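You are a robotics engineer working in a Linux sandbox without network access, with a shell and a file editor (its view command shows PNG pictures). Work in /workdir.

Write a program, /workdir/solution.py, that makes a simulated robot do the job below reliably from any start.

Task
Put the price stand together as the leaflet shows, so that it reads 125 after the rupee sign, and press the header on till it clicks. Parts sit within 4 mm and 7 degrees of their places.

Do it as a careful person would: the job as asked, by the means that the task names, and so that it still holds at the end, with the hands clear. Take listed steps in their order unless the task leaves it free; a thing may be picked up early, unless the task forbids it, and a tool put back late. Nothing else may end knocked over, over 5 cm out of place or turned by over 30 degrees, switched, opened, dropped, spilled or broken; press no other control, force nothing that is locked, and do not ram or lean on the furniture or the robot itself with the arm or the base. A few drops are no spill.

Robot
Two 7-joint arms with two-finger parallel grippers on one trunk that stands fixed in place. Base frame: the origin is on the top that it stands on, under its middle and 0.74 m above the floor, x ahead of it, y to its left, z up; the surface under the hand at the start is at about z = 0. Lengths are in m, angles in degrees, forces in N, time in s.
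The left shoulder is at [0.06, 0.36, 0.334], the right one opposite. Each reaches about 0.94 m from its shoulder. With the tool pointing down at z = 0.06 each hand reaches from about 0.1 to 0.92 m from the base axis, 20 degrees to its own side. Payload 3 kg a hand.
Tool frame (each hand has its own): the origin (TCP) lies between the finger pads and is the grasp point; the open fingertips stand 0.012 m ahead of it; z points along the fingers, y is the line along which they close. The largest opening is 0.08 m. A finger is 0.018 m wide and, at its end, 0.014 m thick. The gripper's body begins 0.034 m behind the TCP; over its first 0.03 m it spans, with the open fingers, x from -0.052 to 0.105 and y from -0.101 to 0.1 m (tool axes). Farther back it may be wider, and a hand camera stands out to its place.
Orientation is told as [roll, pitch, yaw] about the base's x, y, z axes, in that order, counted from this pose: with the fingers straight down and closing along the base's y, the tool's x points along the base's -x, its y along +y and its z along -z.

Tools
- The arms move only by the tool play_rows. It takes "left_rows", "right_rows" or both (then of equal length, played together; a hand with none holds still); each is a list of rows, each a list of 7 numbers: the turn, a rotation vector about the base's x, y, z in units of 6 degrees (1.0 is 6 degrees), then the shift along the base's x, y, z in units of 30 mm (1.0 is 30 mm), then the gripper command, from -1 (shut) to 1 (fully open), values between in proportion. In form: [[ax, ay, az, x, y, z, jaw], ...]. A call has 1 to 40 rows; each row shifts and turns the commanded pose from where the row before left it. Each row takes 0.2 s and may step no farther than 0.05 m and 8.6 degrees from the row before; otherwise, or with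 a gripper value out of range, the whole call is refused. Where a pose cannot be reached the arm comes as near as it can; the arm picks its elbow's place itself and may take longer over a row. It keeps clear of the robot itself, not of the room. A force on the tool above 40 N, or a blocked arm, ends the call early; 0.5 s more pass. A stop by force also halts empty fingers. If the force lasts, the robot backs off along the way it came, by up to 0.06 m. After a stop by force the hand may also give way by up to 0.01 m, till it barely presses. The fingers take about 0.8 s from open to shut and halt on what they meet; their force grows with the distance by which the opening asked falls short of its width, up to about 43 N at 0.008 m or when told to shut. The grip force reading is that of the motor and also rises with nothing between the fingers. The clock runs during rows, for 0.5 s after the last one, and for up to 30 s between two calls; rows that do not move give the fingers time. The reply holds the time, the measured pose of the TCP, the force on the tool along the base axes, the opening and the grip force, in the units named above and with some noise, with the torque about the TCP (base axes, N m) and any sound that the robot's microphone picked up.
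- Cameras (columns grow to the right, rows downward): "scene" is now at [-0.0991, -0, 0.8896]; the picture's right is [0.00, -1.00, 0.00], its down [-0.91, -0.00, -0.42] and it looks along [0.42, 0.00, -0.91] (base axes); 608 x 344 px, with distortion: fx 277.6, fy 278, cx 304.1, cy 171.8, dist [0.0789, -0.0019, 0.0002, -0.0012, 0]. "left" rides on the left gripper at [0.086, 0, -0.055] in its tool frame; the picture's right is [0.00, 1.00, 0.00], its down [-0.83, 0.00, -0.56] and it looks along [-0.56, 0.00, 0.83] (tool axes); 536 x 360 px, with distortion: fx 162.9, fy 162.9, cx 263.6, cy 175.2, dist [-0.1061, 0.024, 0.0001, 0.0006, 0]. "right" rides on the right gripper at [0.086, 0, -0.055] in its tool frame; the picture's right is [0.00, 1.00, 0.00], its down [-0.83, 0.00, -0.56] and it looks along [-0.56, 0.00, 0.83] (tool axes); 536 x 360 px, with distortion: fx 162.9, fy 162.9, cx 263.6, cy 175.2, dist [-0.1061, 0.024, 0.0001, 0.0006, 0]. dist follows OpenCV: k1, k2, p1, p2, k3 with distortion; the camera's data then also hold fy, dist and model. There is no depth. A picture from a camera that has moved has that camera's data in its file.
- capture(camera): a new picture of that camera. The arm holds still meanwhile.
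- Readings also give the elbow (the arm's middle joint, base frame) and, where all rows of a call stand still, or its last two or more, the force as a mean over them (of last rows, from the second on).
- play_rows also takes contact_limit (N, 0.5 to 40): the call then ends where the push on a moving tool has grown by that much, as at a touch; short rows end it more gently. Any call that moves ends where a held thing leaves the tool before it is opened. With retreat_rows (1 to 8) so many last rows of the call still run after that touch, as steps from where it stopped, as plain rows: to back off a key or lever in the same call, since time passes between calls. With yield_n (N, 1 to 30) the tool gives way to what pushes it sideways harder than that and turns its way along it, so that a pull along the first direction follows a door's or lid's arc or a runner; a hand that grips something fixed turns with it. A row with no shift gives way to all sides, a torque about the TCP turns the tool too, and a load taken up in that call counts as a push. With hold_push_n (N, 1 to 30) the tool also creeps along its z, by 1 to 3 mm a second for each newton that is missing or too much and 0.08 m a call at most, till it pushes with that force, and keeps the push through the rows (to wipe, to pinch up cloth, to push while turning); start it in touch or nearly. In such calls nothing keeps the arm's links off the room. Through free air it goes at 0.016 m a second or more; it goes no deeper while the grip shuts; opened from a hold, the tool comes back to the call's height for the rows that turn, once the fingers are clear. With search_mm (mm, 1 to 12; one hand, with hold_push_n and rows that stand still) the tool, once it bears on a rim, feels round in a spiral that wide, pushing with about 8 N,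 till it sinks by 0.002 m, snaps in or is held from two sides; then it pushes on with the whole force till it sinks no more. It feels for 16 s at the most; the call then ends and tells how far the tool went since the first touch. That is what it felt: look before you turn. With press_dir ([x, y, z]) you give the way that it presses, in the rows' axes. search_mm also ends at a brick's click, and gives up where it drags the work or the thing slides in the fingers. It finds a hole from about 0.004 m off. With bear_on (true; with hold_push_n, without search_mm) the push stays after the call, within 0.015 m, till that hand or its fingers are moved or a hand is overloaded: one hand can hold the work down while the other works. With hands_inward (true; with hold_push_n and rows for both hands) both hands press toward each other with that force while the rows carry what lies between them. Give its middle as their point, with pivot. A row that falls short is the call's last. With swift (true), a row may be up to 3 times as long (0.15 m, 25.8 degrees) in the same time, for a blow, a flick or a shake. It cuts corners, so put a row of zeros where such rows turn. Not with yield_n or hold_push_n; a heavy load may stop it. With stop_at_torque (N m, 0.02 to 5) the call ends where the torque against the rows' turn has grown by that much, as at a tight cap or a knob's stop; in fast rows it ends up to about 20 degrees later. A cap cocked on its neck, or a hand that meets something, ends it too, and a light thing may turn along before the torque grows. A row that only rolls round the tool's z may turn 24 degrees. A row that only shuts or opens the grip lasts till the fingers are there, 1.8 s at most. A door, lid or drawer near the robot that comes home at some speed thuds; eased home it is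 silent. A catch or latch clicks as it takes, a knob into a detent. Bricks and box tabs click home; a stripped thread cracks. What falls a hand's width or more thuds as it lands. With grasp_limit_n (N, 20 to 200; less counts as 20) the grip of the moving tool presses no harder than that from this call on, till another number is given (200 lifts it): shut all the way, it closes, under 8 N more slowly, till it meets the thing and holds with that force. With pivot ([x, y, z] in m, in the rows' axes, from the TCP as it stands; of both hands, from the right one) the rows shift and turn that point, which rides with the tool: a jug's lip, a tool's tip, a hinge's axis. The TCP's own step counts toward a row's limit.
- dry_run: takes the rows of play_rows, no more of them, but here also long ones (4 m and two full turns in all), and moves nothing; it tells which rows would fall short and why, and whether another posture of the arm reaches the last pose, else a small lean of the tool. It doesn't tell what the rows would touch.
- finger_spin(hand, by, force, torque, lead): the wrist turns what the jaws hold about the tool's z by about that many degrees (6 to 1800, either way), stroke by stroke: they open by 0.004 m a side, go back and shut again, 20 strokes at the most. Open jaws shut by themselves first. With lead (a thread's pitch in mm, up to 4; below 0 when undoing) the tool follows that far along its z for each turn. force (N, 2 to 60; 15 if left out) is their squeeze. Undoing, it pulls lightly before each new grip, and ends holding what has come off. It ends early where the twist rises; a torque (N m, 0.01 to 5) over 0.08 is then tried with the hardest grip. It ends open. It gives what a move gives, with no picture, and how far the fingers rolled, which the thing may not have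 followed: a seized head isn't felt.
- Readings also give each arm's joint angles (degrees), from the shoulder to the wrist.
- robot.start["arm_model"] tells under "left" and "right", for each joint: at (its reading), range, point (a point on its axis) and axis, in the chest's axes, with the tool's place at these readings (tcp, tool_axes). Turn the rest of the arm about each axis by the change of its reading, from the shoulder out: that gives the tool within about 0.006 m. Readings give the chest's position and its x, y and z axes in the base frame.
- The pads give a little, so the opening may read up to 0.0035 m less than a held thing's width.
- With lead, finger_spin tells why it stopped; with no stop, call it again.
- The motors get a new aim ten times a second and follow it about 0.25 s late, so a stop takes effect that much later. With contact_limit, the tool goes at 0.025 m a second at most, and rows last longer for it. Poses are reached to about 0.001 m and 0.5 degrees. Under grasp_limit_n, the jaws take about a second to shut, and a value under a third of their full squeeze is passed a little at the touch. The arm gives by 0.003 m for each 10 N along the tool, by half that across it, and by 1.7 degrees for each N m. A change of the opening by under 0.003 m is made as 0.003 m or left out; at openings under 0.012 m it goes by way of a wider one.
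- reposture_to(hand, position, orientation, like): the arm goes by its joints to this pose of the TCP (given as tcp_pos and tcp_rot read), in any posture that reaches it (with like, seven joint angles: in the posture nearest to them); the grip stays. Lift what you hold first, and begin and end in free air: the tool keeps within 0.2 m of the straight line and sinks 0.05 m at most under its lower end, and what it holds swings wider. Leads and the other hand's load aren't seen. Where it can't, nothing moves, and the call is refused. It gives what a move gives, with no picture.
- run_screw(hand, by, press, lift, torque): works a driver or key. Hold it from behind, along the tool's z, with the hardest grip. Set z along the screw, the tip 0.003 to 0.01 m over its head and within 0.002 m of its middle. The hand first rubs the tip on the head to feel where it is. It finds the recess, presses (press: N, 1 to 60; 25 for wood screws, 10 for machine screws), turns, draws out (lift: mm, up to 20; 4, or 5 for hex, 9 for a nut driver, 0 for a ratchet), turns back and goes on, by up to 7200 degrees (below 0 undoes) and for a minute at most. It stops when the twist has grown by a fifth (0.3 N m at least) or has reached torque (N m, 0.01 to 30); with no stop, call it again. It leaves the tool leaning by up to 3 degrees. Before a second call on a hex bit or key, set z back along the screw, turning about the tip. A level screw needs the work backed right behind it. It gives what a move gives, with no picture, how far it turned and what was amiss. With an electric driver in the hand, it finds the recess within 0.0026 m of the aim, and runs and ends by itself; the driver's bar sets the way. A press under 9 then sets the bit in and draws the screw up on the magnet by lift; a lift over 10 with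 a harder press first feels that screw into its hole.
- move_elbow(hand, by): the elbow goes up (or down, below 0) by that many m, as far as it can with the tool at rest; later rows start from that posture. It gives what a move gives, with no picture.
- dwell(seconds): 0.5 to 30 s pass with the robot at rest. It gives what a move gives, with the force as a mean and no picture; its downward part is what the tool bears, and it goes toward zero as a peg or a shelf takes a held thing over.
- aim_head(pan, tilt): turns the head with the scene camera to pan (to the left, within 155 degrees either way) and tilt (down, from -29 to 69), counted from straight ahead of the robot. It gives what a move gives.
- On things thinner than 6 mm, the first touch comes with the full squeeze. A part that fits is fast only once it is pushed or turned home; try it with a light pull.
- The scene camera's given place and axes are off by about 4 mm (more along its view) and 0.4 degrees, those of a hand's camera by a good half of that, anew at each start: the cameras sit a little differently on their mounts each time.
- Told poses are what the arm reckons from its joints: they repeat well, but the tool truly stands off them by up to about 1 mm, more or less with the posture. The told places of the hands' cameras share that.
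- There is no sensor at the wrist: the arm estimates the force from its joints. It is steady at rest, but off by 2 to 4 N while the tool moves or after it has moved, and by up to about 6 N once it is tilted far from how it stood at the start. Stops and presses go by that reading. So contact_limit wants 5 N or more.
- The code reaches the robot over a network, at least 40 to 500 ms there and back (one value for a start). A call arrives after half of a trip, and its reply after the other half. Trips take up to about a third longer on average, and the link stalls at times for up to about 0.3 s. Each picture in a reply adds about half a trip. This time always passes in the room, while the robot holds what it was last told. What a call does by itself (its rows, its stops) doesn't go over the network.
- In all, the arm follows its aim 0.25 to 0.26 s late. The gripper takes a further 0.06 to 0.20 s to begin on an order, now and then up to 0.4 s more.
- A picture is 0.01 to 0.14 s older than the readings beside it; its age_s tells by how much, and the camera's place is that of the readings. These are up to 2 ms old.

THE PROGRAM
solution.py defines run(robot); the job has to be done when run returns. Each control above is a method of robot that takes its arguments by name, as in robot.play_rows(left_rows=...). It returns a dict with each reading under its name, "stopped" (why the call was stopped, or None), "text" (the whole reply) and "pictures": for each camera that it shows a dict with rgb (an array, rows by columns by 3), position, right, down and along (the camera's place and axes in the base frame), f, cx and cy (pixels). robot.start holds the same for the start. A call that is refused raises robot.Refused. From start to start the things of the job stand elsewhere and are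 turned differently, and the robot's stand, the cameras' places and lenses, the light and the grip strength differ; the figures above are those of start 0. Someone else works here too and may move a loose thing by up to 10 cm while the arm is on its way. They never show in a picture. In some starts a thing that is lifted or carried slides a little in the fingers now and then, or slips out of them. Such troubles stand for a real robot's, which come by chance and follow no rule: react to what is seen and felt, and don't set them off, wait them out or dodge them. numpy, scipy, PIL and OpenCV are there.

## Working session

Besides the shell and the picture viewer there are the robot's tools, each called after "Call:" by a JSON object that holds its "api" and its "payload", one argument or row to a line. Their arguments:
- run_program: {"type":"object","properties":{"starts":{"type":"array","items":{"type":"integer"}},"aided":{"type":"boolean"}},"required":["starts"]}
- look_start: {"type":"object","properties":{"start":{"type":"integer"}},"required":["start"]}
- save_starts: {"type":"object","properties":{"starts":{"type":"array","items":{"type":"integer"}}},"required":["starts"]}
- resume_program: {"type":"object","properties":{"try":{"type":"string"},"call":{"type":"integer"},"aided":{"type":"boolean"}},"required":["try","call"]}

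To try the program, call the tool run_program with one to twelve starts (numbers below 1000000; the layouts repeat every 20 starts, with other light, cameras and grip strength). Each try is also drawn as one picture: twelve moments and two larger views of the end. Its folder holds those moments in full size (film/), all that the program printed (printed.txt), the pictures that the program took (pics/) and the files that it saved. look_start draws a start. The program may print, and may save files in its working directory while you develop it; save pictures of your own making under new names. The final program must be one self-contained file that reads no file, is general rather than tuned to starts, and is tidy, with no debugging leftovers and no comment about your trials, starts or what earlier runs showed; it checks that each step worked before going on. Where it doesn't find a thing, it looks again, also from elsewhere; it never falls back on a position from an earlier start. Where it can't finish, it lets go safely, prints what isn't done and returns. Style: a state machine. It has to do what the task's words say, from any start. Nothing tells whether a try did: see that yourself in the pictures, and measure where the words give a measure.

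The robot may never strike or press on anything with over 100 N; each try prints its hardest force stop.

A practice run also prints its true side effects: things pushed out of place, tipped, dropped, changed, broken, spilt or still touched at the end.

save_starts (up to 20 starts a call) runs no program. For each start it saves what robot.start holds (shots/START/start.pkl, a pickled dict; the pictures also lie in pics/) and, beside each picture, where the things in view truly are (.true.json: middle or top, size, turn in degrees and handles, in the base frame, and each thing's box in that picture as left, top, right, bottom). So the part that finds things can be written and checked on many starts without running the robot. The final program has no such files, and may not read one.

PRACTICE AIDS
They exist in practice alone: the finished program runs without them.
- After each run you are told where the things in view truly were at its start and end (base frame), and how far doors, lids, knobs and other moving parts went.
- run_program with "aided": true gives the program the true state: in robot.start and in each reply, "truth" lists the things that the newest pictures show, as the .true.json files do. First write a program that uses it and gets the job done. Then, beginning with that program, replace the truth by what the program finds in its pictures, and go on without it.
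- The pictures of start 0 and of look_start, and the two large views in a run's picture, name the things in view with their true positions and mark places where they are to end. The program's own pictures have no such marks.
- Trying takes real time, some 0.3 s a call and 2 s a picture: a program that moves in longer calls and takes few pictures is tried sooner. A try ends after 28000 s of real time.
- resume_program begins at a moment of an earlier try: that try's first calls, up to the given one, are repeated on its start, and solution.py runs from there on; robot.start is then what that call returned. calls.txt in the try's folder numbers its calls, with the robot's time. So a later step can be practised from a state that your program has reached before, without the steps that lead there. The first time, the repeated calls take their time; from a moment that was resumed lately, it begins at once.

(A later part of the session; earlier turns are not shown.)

```bash
cd /workdir && cat dev/p5_job.py
```

```text
# ---------------------------------------------------------------- the job

ORDER = ["stem", "frame", "rupee", "1", "2", "5", "header"]
LOOK_OUTS = [[(0.32, 0.13, 30), (0.30, 0.03, 90), (0.30, 0.11, 150)],      # x, y across the middle, yaw
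             [(0.40, 0.25, 90), (0.28, 0.18, 60), (0.24, -0.02, 60)],
             [(0.38, 0.0, 0), (0.38, 0.05, 130), (0.34, 0.24, 120)]]


class Trouble(Exception):
    """The job cannot go on."""


class Kind:
    """How a part is gripped and where it goes."""

    def __init__(self, carrier, seat, depth, thickness, grip_height, offsets, turns):
        self.carrier, self.seat, self.depth, self.thickness = carrier, pose(seat), depth, thickness
        self.grip_height, self.offsets, self.turns = grip_height, offsets, turns


class Plan:
    """A grip in the part's own axes, with the part counted as turned so much at its holder and in its seat."""

    def __init__(self, grip, turn_from, turn_to, cost):
        self.grip, self.turn_from, self.turn_to, self.cost = grip, pose(yaw=turn_from), pose(yaw=turn_to), cost


class Job:
    def __init__(self, robot):
        self.robot = robot
        self.arm, self.idle = Arm(robot, "right"), Arm(robot, "left")
        self.foot, self.board, self.rack = make_foot(), make_board(), make_rack()
        self.parts = {part.name: part for part in (make_stem(), make_frame(), make_header())}
        for name, part in self.parts.items():
            part.put(self.board, pose(BOARD_SEATS[name]), IN_HOLDER)
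        self.tiles = [make_tile("tile") for _ in RACK_SEATS]
        for tile, seat in zip(self.tiles, RACK_SEATS):
            tile.put(self.rack, pose(seat), IN_HOLDER)
        stem, frame, header = self.parts.values()
        self.bodies = [self.foot, self.board, self.rack, stem, frame, header] + self.tiles
        self.kinds = {"stem": Kind(self.foot, (0, 0, 0.012), 0.034, 0.020, 0.073, (0,), (0, 90, 180, 270)),
                      "frame": Kind(stem, (0, 0, 0.0642), 0.0208, 0.014, 0.068, (0, 0.0485, -0.0485), (0,)),
                      "header": Kind(frame, (0, 0, 0.078), 0.020, 0.004, 0.050,
                                     (0, 0.02, -0.02, 0.04, -0.04), (0, 180))}
        for name, across in POCKETS.items():
            self.kinds[name] = Kind(frame, (0, across, 0.028), 0.050, 0.005, 0.066, (0, 0.008, -0.008), (0,))
        self.todo = list(ORDER)
        self.views = []
        self.plan = self.home = None
        self.counts = {}
        self.slid = {self.board: 0.0, self.rack: 0.0}
        self.stuck_arms = set()

    @property
    def part(self):
        return self.parts[self.todo[0]]

    @property
    def kind(self):
        return self.kinds[self.todo[0]]

    def count(self, what, most):
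        """Count a repeat within the present step, and give up after too many."""
        key = self.todo[0], what
        self.counts[key] = self.counts.get(key, 0) + 1
        if self.counts[key] > most:
            raise Trouble(f"{what} did not succeed for the part '{self.todo[0]}'")
        return self.counts[key]

    def scene(self):
        return [body for body in self.bodies if body.known()]

    def family(self, root):
        return [body for body in self.scene() if root in body.chain()]

    def load(self):
        return [body for body in self.scene() if body.held()]

    def source(self):
        """The thing on the table that the next part comes from."""
        return self.part.chain()[-1] if self.todo[0] in self.parts else self.rack

    # ---- room for the hand

    def room(self, tool, opening=None, skip=()):
        """The gap between the hand at this pose, with what it holds, and everything else."""
        fingers = make_fingers(self.arm.width if opening is None else opening)
        movers = [(HAND, tool), (fingers, tool)] + [(body, body.pose(tool)) for body in self.load()]
        others = [(body, body.pose()) for body in self.scene() if not body.held() and body not in skip]
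        return min(gap(*mover, *other) for mover in movers for other in others + [(MAST, np.eye(4))])

    def base_room(self, tool):
        """How far the gripper's body stays from the axes of both arms' bases."""
        rim = carry(tool, [(x, y, z) for x in (-0.035, 0.035) for y in (-0.1, -0.05, 0, 0.05, 0.1)
                           for z in (-0.04, -0.1)] + [(0.105, 0, -0.06)])
        return min(norm(rim[:, :2] - arm.shoulder[:2], axis=1).min() for arm in (self.arm, self.idle))

    def clear_of(self, tool):
        """The same pose, raised till the hand has room."""
        while self.room(tool) < 0.007 and tool[2, 3] < TRAVEL:
            tool = shifted(tool, (0, 0, 0.005))
        return tool

    def gate(self, tool):
        """The pose at travel height from which the hand comes down to this one, clear of the shoulders."""
        tool = raised(tool, TRAVEL)
        while self.base_room(tool) < 0.14:
            tool = shifted(tool, (0.01, 0, 0))
        return tool

    def go(self, *goals, **options):
        if not self.arm.move(*goals, **options) and self.arm.stopped and self.arm.width > 0.002:
            raise Trouble("the arm was stopped on its way: " + str(self.arm.stopped))

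    def rise(self):
        if self.arm.pose[2, 3] < TRAVEL - 0.01:
            self.go(shifted(self.arm.aim, (0, 0, 0.02)), self.gate(shifted(self.arm.aim, (0, 0, 0.02))))

    def settle(self, goal, rounds=4):
        """Go to a pose and take out what the joints' friction leaves of the way."""
        self.go(goal, step=0.012)
        for _ in range(rounds):
            miss = difference(self.arm.pose, goal)
            if norm(miss[:3]) < 0.35 * MM and norm(miss[3:]) < 0.2 * DEG:
                break
            self.go(advanced(self.arm.aim, 0.8 * miss))

    # ---- looking

    def look(self, *places, anew=True):
        """Take a picture from each of these poses, or from where the hand is."""
        if anew:
            self.views = []
        for place in places or [None]:
            if place is not None:
                self.go(place)
            picture = self.robot.capture(camera=self.arm.side)["pictures"][self.arm.side]
            self.views.append(View(self.arm, picture))

    def trial(self, root, place):
        """How well a thing on the table fits the pictures near this place, and the pose that it then has."""
        arm = self.arm
        kept = root.seat, root.error, arm.mount_error, arm.mount_doubt, [view.error for view in self.views]
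        root.put(None, place, ON_TABLE)
        fit(self.views, [root], self.scene(), (6, 4, 2.5, 1.5))
        result = support(self.views, root, self.scene()), root.pose()
        root.seat, root.error, arm.mount_error, arm.mount_doubt, errors = kept
        for view, error in zip(self.views, errors):
            view.error = error
        return result

    def locate(self, root):
        """Find a thing on the table in the present views: where it was, or else anywhere."""
        quality, place = self.trial(root, root.pose()) if root.known() else (0, None)
        if quality < 0.75:
            middle = heading(root.pose()) if root.known() else (-7 if root is self.foot else 0)
            others = [body.pose()[:3, 3] for body in (self.foot, self.board, self.rack)
                      if body is not root and body.known()]
            places = likely_places(self.views, root, middle + np.arange(-45, 46, 3), self.load())
            trials = [self.trial(root, place) for place in places
                      if all(norm(place[:3, 3] - other) > 0.06 for other in others)]
            quality, place = max(trials + [(quality, place)], key=lambda trial: trial[0])
        if quality >= 0.7:
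            root.put(None, pose((*place[:2, 3], 0), heading(place)), ON_TABLE)
        return quality >= 0.7

    def track(self, *roots):
        """Bring these things, with all that they carry, and the held part up to date."""
        if not all(self.locate(root) for root in roots):
            return False
        fit(self.views, sum((self.family(root) for root in roots), self.load()), self.scene())
        return True

    def face_view(self, tiles):
        """A pose that the arm can reach from which the fronts of all these tiles show well."""
        faces = np.array([tile.pose() @ pose((0, 0, 0.03)) for tile in tiles])
        middle = pose(faces[:, :3, 3].mean(0), heading(faces[0]))
        choices = []
        for yaw, back, side, height in itertools.product(range(-90, 91, 30), (0.0, 0.03, 0.06, 0.09, 0.12),
                                                         (0.0, 0.05, 0.1), (0.1, 0.13, 0.16, 0.2)):
            tool = middle @ hand_pose((-back, -np.sign(yaw) * side, height), yaw)
            camera = tool @ self.arm.told_mount
            rays = faces[:, :3, 3] - camera[:3, 3]
            local = rays @ camera[:3, :3]
            framed = (np.abs(local[:, 0]) < 1.3 * local[:, 2]) & (np.abs(local[:, 1] / local[:, 2] + 0.33) < 0.57)
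            if framed.all() and self.arm.strain(tool) < 1 and self.base_room(tool) > 0.1:
                choices.append((-((rays @ middle[:3, 0]) / norm(rays, axis=1) ** 2).min(), tool))
        roomy = (tool for _, tool in sorted(choices, key=lambda choice: choice[0]) if self.room(tool) > 0.02)
        return next((tool for tool in itertools.islice(roomy, 12) if self.arm.can_follow(self.gate(tool), tool)), None)

    # ---- planning

    def plans(self, arm, part, kind, seat):
        """The grips with which an arm might take a part and seat it, the easiest first."""
        found = []
        for turn, yaw, offset, lean in itertools.product(
                (0, 90) if 90 in kind.turns else (0,), (90, -90), kind.offsets, range(-32, 33, 8)):
            grip = hand_pose((0, offset, kind.grip_height), yaw, lean)
            pick = part.pose() @ pose(yaw=turn) @ grip
            opening = kind.thickness + 0.02
            if (arm.strain(pick) > 1 or self.base_room(pick) < 0.065 or gap(HAND, grip, part, np.eye(4)) < 0.002
                    or self.room(pick, opening, [part]) < 0.004):
                continue
            for turn_to in kind.turns if seat is not None else (0,):
                place = pick if seat is None else seat @ pose(yaw=turn_to) @ grip
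                swing = abs(arm.wrist_turn(pick) - arm.wrist_turn(place))
                strain = max(arm.strain(tool) for tool in (pick, self.gate(pick), self.gate(place), place))
                if strain > 1 or swing > 165 or self.room(place, opening, [part]) < 0.0005:
                    continue
                cramp = max(0.0, 0.115 - min(self.base_room(pick), self.base_room(place)))
                cost = (abs(lean) / 16 + abs(offset) / (max(kind.offsets) or 1) + swing / 150
                        + 6 * max(0.0, strain - 0.85) + 60 * cramp)
                found.append(Plan(grip, turn, turn_to, cost))
        return sorted(found, key=lambda plan: plan.cost)

    def first_in_reach(self, plans, part, seat):
        for plan in plans[:14]:
            pick = part.pose() @ plan.turn_from @ plan.grip
            above = shifted(pick, (0, 0, 0.045))
            way = [self.gate(above), above, pick, above, self.gate(above)]
            if seat is not None:
                place = seat @ plan.turn_to @ plan.grip
                way += [self.gate(place), shifted(place, (0, 0, 0.06)), place]
            if self.arm.can_follow(*way):
                return plan
        return None

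    def seat_pose(self):
        return self.kind.carrier.pose() @ self.kind.seat

    def take_hold(self, part, kind, plan):
        """Come down on a part, looking on the way, and grip it. False if it was not there to be gripped."""
        root = part.chain()[-1]
        before = root.pose()

        def above(height, aside=0.0):
            return part.pose() @ plan.turn_from @ pose((aside, 0, height)) @ plan.grip

        self.arm.set_opening(0.06)
        self.look(self.gate(above(0.045)))
        if not self.track(root) or norm(difference(before, root.pose())[:3]) > 0.01:
            return False
        aside = 0.03 * max((1, -1), key=lambda sign: self.base_room(above(0.06, 0.03 * sign)))
        self.look(self.clear_of(above(0.06, aside)), self.clear_of(above(0.035)))
        if (not self.track(root) or norm(difference(before, root.pose())[:3]) > 0.01
                or support(self.views, part, self.scene()) < 0.4):
            return False
        self.arm.grip(kind.thickness + 0.02)
        if not self.arm.move(above(0.004), step=0.005, contact_limit=8):
            self.go(above(0.04))
            return False
        self.settle(above(0), rounds=2)
        self.arm.grip(0)
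        self.views = []
        if abs(self.arm.width - kind.thickness) > 0.003:
            self.let_go(kind)
            return False
        return True

    def let_go(self, kind):
        self.arm.grip(kind.thickness + 0.016)
        self.go(shifted(self.arm.aim, (0, 0, 0.04)), step=0.01)
        self.views = []

    # ---- the states; each returns the next

    def begin(self):
        self.arm.draw_in()
        self.idle.park()
        self.arm.unpark()
        return self.survey

    def swap_arms(self):
        self.rise()
        self.arm.park()
        self.arm, self.idle = self.idle, self.arm
        self.arm.unpark()
        return self.survey

    def survey(self):
        """Find the foot and the holder of the next part, from further look-outs if need be."""
        self.count("looking round", 12)
        self.rise()
        roots = [self.foot] + ([] if self.load() else [self.source()])
        if not self.load():
            self.arm.set_opening(0.08)
        self.views = []
        across = -self.arm.sign
        for look_outs in LOOK_OUTS:
            self.look(*[hand_pose((x, 0.03 + across * y, TRAVEL + 0.02), across * yaw) for x, y, yaw in look_outs],
                      anew=False)
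            if self.track(*roots):
                return self.carry if self.load() else self.choose
        raise Trouble("the foot or the holder was not found")

    def read_tiles(self):
        """Look at the tiles from the front and tell them apart."""
        self.count("reading the tiles", 4)
        tiles = [tile for tile in self.tiles if tile.parent is self.rack]
        tool = self.face_view(tiles)
        if tool is None:
            return self.swap_arms
        self.look(self.gate(tool), tool)
        found = self.track(self.rack)
        scores = np.array([read_sign(self.views, tile, self.scene()) for tile in tiles])
        self.rise()
        names = {list(SIGNS)[sign]: tiles[row] for row, sign in zip(*linear_sum_assignment(-scores))
                 if scores[row, sign] > 0.5}
        if not found or any(name not in names for name in POCKETS):
            return self.survey
        for name, tile in names.items():
            tile.name = name
        self.parts.update(names)
        return self.choose

    def choose(self):
        """Settle on an arm and a grip for the next part."""
        if not self.todo:
            return self.finish
        if not self.source().known():
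            return self.swap_arms if self.arm.side == "right" else self.survey
        if self.todo[0] not in self.parts:
            return self.read_tiles
        self.count("planning", 20)
        self.rise()
        own, other = ([] if arm in self.stuck_arms else self.plans(arm, self.part, self.kind, self.seat_pose())
                      for arm in (self.arm, self.idle))
        if other and (not own or other[0].cost + 1.2 < own[0].cost):
            return self.swap_arms
        self.plan = self.first_in_reach(own, self.part, self.seat_pose())
        if self.plan:
            return self.pick
        self.stuck_arms.add(self.arm)
        return self.swap_arms if other else self.make_room

    def make_room(self):
        """Slide the holder a little away from the arms' bases, by a part that stands in it."""
        holder = self.source()
        if self.slid.get(holder, 1) > 0.03:
            raise Trouble(f"no arm can reach the part '{self.todo[0]}'")
        self.count("making room", 6)
        handles = [part for part in self.family(holder) if part is not holder and part.name != "stem"]
        for handle in sorted(handles, key=lambda part: (-round(part.in_parent()[0, 3], 2), abs(part.seat[1, 3]))):
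            kind = self.kinds.get(handle.name, self.kinds["1"])
            plan = self.first_in_reach(self.plans(self.arm, handle, kind, None), handle, None)
            if plan:
                break
        else:
            return self.swap_arms
        if self.take_hold(handle, kind, plan):
            start = self.arm.pose
            self.arm.move(shifted(self.arm.aim, (0.021, 0, 0)), step=0.002, contact_limit=15)
            moved = difference(start, self.arm.pose)[:3] * (1, 1, 0)
            holder.seat = shifted(holder.seat, 0.9 * moved)
            self.slid[holder] += norm(moved)
            self.stuck_arms.clear()
            self.let_go(kind)
            self.look(self.gate(self.arm.aim))
            if self.track(holder):
                return self.choose
        return self.survey

    def pick(self):
        self.count("picking up", 8)
        part, plan = self.part, self.plan
        if not self.take_hold(part, self.kind, plan):
            return self.survey
        self.home = part.parent, part.seat
        slip = difference(plan.grip, inv(part.pose() @ plan.turn_from) @ self.arm.pose) * (0, 1, 1, 1, 0, 0)
        grip = advanced(plan.grip, slip)
        part.put(self.arm, inv(grip), IN_FINGERS, grip[:3, 3])
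        self.go(shifted(self.arm.aim, (0, 0, 0.025)), step=0.005)
        return self.carry if self.holding() else self.lost

    def holding(self):
        return self.arm.width > self.kind.thickness / 2

    def lost(self):
        """The part has left the fingers."""
        parent, seat = self.home
        self.part.put(parent, seat, IN_HOLDER)
        self.arm.grip(0.06)
        return self.survey

    def over_seat(self, height, aside=0.0):
        """The hand's pose that has the held part this high over its seat."""
        return self.seat_pose() @ pose((aside, 0, height)) @ self.plan.turn_to @ inv(self.part.in_parent())

    def carry(self):
        self.rise()
        if self.holding():
            self.go(self.gate(self.over_seat(0)), step=0.025)
        if not self.holding():
            return self.lost
        self.look()
        return self.align if self.track(self.foot) else self.survey

    def align(self):
        """Look at the part and its seat together, from both sides."""
        self.count("lining up", 8)
        mouth = self.kind.depth
        self.views = []
        for height, aside in ((0.03, 0.03), (0.012, -0.025), (0.008, 0.0)):
            self.look(self.clear_of(self.over_seat(mouth + height, aside)), anew=False)
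            if not self.holding():
                return self.lost
            if not self.track(self.foot):
                return self.survey
        return self.insert

    def height_over_seat(self):
        return (inv(self.seat_pose()) @ self.part.pose())[2, 3]

    def insert(self):
        mouth = self.kind.depth
        self.settle(self.over_seat(mouth + 0.005), rounds=1)
        self.settle(self.over_seat(mouth + 0.0025))
        start = self.arm.aim
        down = -self.seat_pose()[:3, 2]
        marks = [(0.0075, 0.001), (mouth, 0.003), (mouth + 0.006, 0.001)]
        rows, done = [], 0.0
        for mark, step in marks:
            count = int(np.ceil((mark - done) / step))
            rows += [self.arm.row(np.r_[down * (mark - done) / count, 0, 0, 0])] * count
            done = mark
        self.arm.play(rows, contact_limit=6)
        if not self.holding():
            return self.lost
        height = self.height_over_seat()
        if height > mouth - 0.004:
            self.go(shifted(start, -0.008 * down))
            return self.align
        return self.press

    def press(self):
        down = -self.seat_pose()[:3, 2]
        if self.todo[0] == "header" or self.height_over_seat() > 0.001:
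            self.arm.move(shifted(self.arm.aim, down * (self.height_over_seat() + 0.012)), step=0.001, contact_limit=25)
        return self.release

    def release(self):
        part, kind = self.part, self.kind
        sitting = inv(self.seat_pose()) @ part.pose() @ inv(self.plan.turn_to)
        part.put(kind.carrier, kind.seat, IN_POCKET if part in self.tiles else IN_SOCKET)
        self.let_go(kind)
        self.arm.set_opening(0.07)
        start = self.arm.aim
        normal = self.seat_pose()[:3, 0]
        self.look(*[self.clear_of(shifted(start, aside * normal)) for aside in (0.035, -0.04)])
        self.track(self.foot)
        return self.next_part

    def next_part(self):
        self.todo.pop(0)
        self.stuck_arms.clear()
        return self.choose

    def finish(self):
        self.rise()
        return None


def run(robot):
    job = Job(robot)
    state = job.begin
    try:
        while state:
            state = state()
    except Trouble as trouble:
        print("Not done:", ", ".join(job.todo), "-", trouble)
```

```bash
cd /workdir && cat dev/debug.py dev/replay.py dev/off.py
```

```text
# ======================= DEV ONLY =======================
import pickle, time, traceback, re as _re
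np.set_printoptions(precision=2, suppress=True, linewidth=200)
_NAMES={'foot':'price stand foot','stem':'square stem','frame':'price frame','header':'offer header','rupee':'rupee sign tile','1':'figure one tile','2':'figure two tile','5':'figure five tile','3':'figure three tile','7':'figure seven tile','parts holder':'parts holder','tile holder':'tile holder'}
U=np.array([1e3,1e3,1e3,57.3,57.3,57.3])
class _Rec:
    def __init__(s,robot):
        s._r=robot; s.start=robot.start; s.Refused=robot.Refused; s.calls=[]; s.truth={}; s.t=0; s.f=open('log.txt','w')
    def log(s,*a): print('%3d %6.1f'%(len(s.calls),s.t),*a,file=s.f,flush=True)
    def __getattr__(s,name):
        def call(**kw):
            try: r=getattr(s._r,name)(**kw)
            except s.Refused as e:
                s.calls.append((name,kw,'REFUSED '+str(e))); s.log('   REFUSED',name,e); raise
            s.calls.append((name,kw,r)); s.t=r.get('t',s.t)
            if name=='capture' and r.get('truth'):
                t=r['truth']; s.truth={x['name']:x for x in (t['things'] if isinstance(t,dict) else t)}
            extra=[l for l in r['text'].split('\n') if not _re.match(r'(t|left_[\w ]+|right_[\w ]+|chest [\w]+|head pan, tilt|truth):',l) and 'joints allow' not in l]
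            extra=[l.replace('the force on the tool changed by as much as was asked','touch').split('; the commanded pose now lies')[0] for l in extra]
            if name=='dry_run':
                if 'every row' not in r['text']: s.log('   dry',r['text'][:170].replace('\n',' '))
            elif name!='capture' and (r['stopped'] or extra): s.log('   !!',name,{k:v for k,v in kw.items() if 'rows' not in k},'STOP' if r['stopped'] else '',' | '.join(extra)[:260])
            return r
        return call
def _wrap(cls,name,after=None,before=None):
    f=getattr(cls,name)
    def g(self,*a,**k):
        if before: before(self,*a)
        r=f(self,*a,**k)
        if after: after(self,r,*a)
        return r
    g.__name__=name; setattr(cls,name,g)
def _off(job,b):
    t=job.robot.truth.get(_NAMES.get(b.name))
    if not t: return ''
    P=b.pose(); c=carry(P,[0,0,b.height/2])
    return 'T%s/%.1f/t%s'%(((c-t['centre'])*1e3).round(1),wrap(heading(P)-t['yaw']-90,90),t['tilt'])
def _track(job,r,*roots):
    sc=job.scene(); out=[]
    show=list(roots)+([job.part] if job.todo and job.todo[0] in job.parts else [])+([job.kind.carrier] if job.todo and job.foot in roots else [])
    for b in dict.fromkeys(show):
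        if b.known(): out.append('%s s%.2f %s %s'%(b.name[:6],support(job.views,b,sc),'' if b.parent is None else (b.error*U).round(1),_off(job,b)))
    job.robot.log('  track',r,len(job.views),' ; '.join(out))
    if _HOOK: _HOOK(job,roots)
_HOOK=None
_wrap(Job,'track',_track)
_wrap(Job,'settle',lambda j,r,goal,*a: j.robot.log('  settle',(difference(goal,j.arm.pose)*U).round(2),'F',j.arm.force))
_wrap(Arm,'grip',lambda a,r,w: a.robot.log('  grip',round(w,3),a.width,'F',a.force))
_wrap(Job,'first_in_reach',lambda j,r,plans,*a: j.robot.log('  plan',j.arm.side,len(plans),r and (plans.index(r),'cost %.2f'%r.cost,'off',round(float(r.grip[1,3]),3),'yaw',round(heading(r.grip@FINGERS_DOWN)),'lean',round(np.degrees(np.arcsin(-r.grip[2,0]))*-1),round(heading(r.turn_from)),round(heading(r.turn_to)))))
_rs=read_sign
def read_sign(views,tile,scene):
    m=_rs(views,tile,scene); views[0].arm.robot.log('  sign',list(SIGNS)[m.argmax()],np.sort(m)[-2:].round(2)); return m
def _state(j,*a):
    pass
for _n in [n for n in 'begin swap_arms survey read_tiles choose make_room pick lost carry align insert press release check next_part finish give_up feel search regrip'.split() if hasattr(Job,n)]:
    def _b(j,*a,_n=_n):
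        h=' h=%.1f F=%s w=%.1f'%(j.height_over_seat()*1e3,j.arm.force,j.arm.width*1e3) if j.load() and j.todo else ''
        j.robot.log(_n.upper(),j.todo[:1],j.arm.side[0],h,('mount',(j.arm.mount_error*U).round(2)) if _n in('insert',) else '')
    _wrap(Job,_n,before=_b)
_run=run
def run(robot):
    rec=_Rec(robot); t0=time.time()
    try: _run(rec)
    except Exception:
        rec.log(traceback.format_exc()); raise
    finally:
        rec.log('END cpu %.0f'%(time.time()-t0))
        if not getattr(robot,'replay',False): 
            for c in rec.calls:
                if isinstance(c[2],dict):
                    for p in c[2].get('pictures',{}).values(): p['rgb']=int(p['rgb'].sum())
            pickle.dump(dict(start=rec.start,calls=rec.calls),open('rec.pkl','wb'))
"""replay.py RUN [calls at which to draw the fit ...]: feeds the recorded replies to the present code"""
import sys,os,pickle,glob
src=''.join(open(f'/workdir/dev/{f}.py').read() for f in('p1_geo','p2_arm','p3_model','p4_vision','p5_job','debug'))
open('/tmp/src.py','w').write(src); exec(compile(src,'/tmp/src.py','exec'))
o=open('/workdir/dev/off.py').read(); exec(o[o.index('def overlay'):])
class Done(BaseException): pass
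class Fake:
    replay=True
    class Refused(Exception): pass
    def __init__(s,run,stop=1e9):
        f=sorted(glob.glob(f'/workdir/runs/*{run}*/rec.pkl'))[-1]; s.pics=sorted(glob.glob(f[:-7]+'pics/*.png'),key=lambda n:int(os.path.basename(n).split('_')[0])); s.pics=[p for p in s.pics if not os.path.basename(p).startswith('000_')]
        d=pickle.load(open(f,'rb')); s.start=d['start']; s.calls=d['calls']; s.i=0; s.stop=stop
    def __getattr__(s,name):
        def call(**kw):
            if s.i>=min(len(s.calls),s.stop): raise Done
            j=s.i
            if name=='capture':
                while j<len(s.calls) and s.calls[j][0]!='capture': j+=1
                if j>=len(s.calls): raise Done
            elif s.calls[j][0]!=name:
                if name=='dry_run': return dict(text='every row is in reach')
                while s.calls[j][0]=='dry_run': j+=1
                if s.calls[j][0]!=name: return s.last
            s.i=j+1; r=s.calls[j][2]
            if isinstance(r,str): raise s.Refused(r)
            if name=='capture':
                k=sum(c[0]=='capture' for c in s.calls[:j]); rgb=cv2.imread(s.pics[k])[...,::-1].copy(); cam,p=list(r['pictures'].items())[0]
                assert int(rgb.sum())==p['rgb'],(k,s.pics[k]); r=dict(r,pictures={cam:dict(p,rgb=rgb)})
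            if 'left_width' in r: s.last=r
            return r
        return call
if __name__=='__main__':
    at=[int(a) for a in sys.argv[2:]]; F=Fake(sys.argv[1],max(at)+1 if at else 1e9); ims=[]; os.chdir('/tmp')
    def hook(job,roots):
        if F.i in at: ims.extend(overlay(v,job.scene(),job.scene())[:,270:-270] for v in job.views[-3:])
    _HOOK=hook
    try: run(F)
    except Done: pass
    if ims: sheet(ims,3)
import sys,pickle,glob,time,types
for f in('p1_geo','p2_arm','p3_model','p4_vision'): exec(open(f'/workdir/dev/{f}.py').read())
np.set_printoptions(precision=2,suppress=True,linewidth=170)
def fake(side,mount):
    a=Arm.__new__(Arm); a.side=side; a.told_mount=mount; a.mount_error=np.zeros(6); a.mount_doubt=np.diag(MOUNT_SPREAD**2); a.width=.08; return a
def things(t): return {x['name']:x for x in (t['things'] if isinstance(t,dict) else t)}
def overlay(v,bodies,scene,sc=2):
    im=(np.clip(v.image/1.3,0,1)**0.8*255).astype(np.uint8); im=cv2.resize(im,None,fx=sc,fy=sc,interpolation=cv2.INTER_CUBIC)
    for b in bodies:
        o=Outline(v,b,scene,1.5); m,c=o.measure(1.5)
        for q,ok in zip((o.pixels+.5)*sc-.5,(np.abs(m)<.6)&(c>.04)): cv2.circle(im,(int(q[0]*16),int(q[1]*16)),10,(0,255,0) if ok else (0,0,255),-1,cv2.LINE_AA,4)
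    return np.ascontiguousarray(im[:290*sc][::-1,::-1])
def sheet(ims,cols,out='/tmp/a.png'):
    H=max(i.shape[0] for i in ims);W=max(i.shape[1] for i in ims)
    ims=[np.pad(i,((0,H-i.shape[0]),(0,W-i.shape[1]),(0,0))) for i in ims]
    while len(ims)%cols: ims.append(ims[0]*0)
    cv2.imwrite(out,np.vstack([np.hstack(ims[i:i+cols]) for i in range(0,len(ims),cols)])[...,::-1])
```

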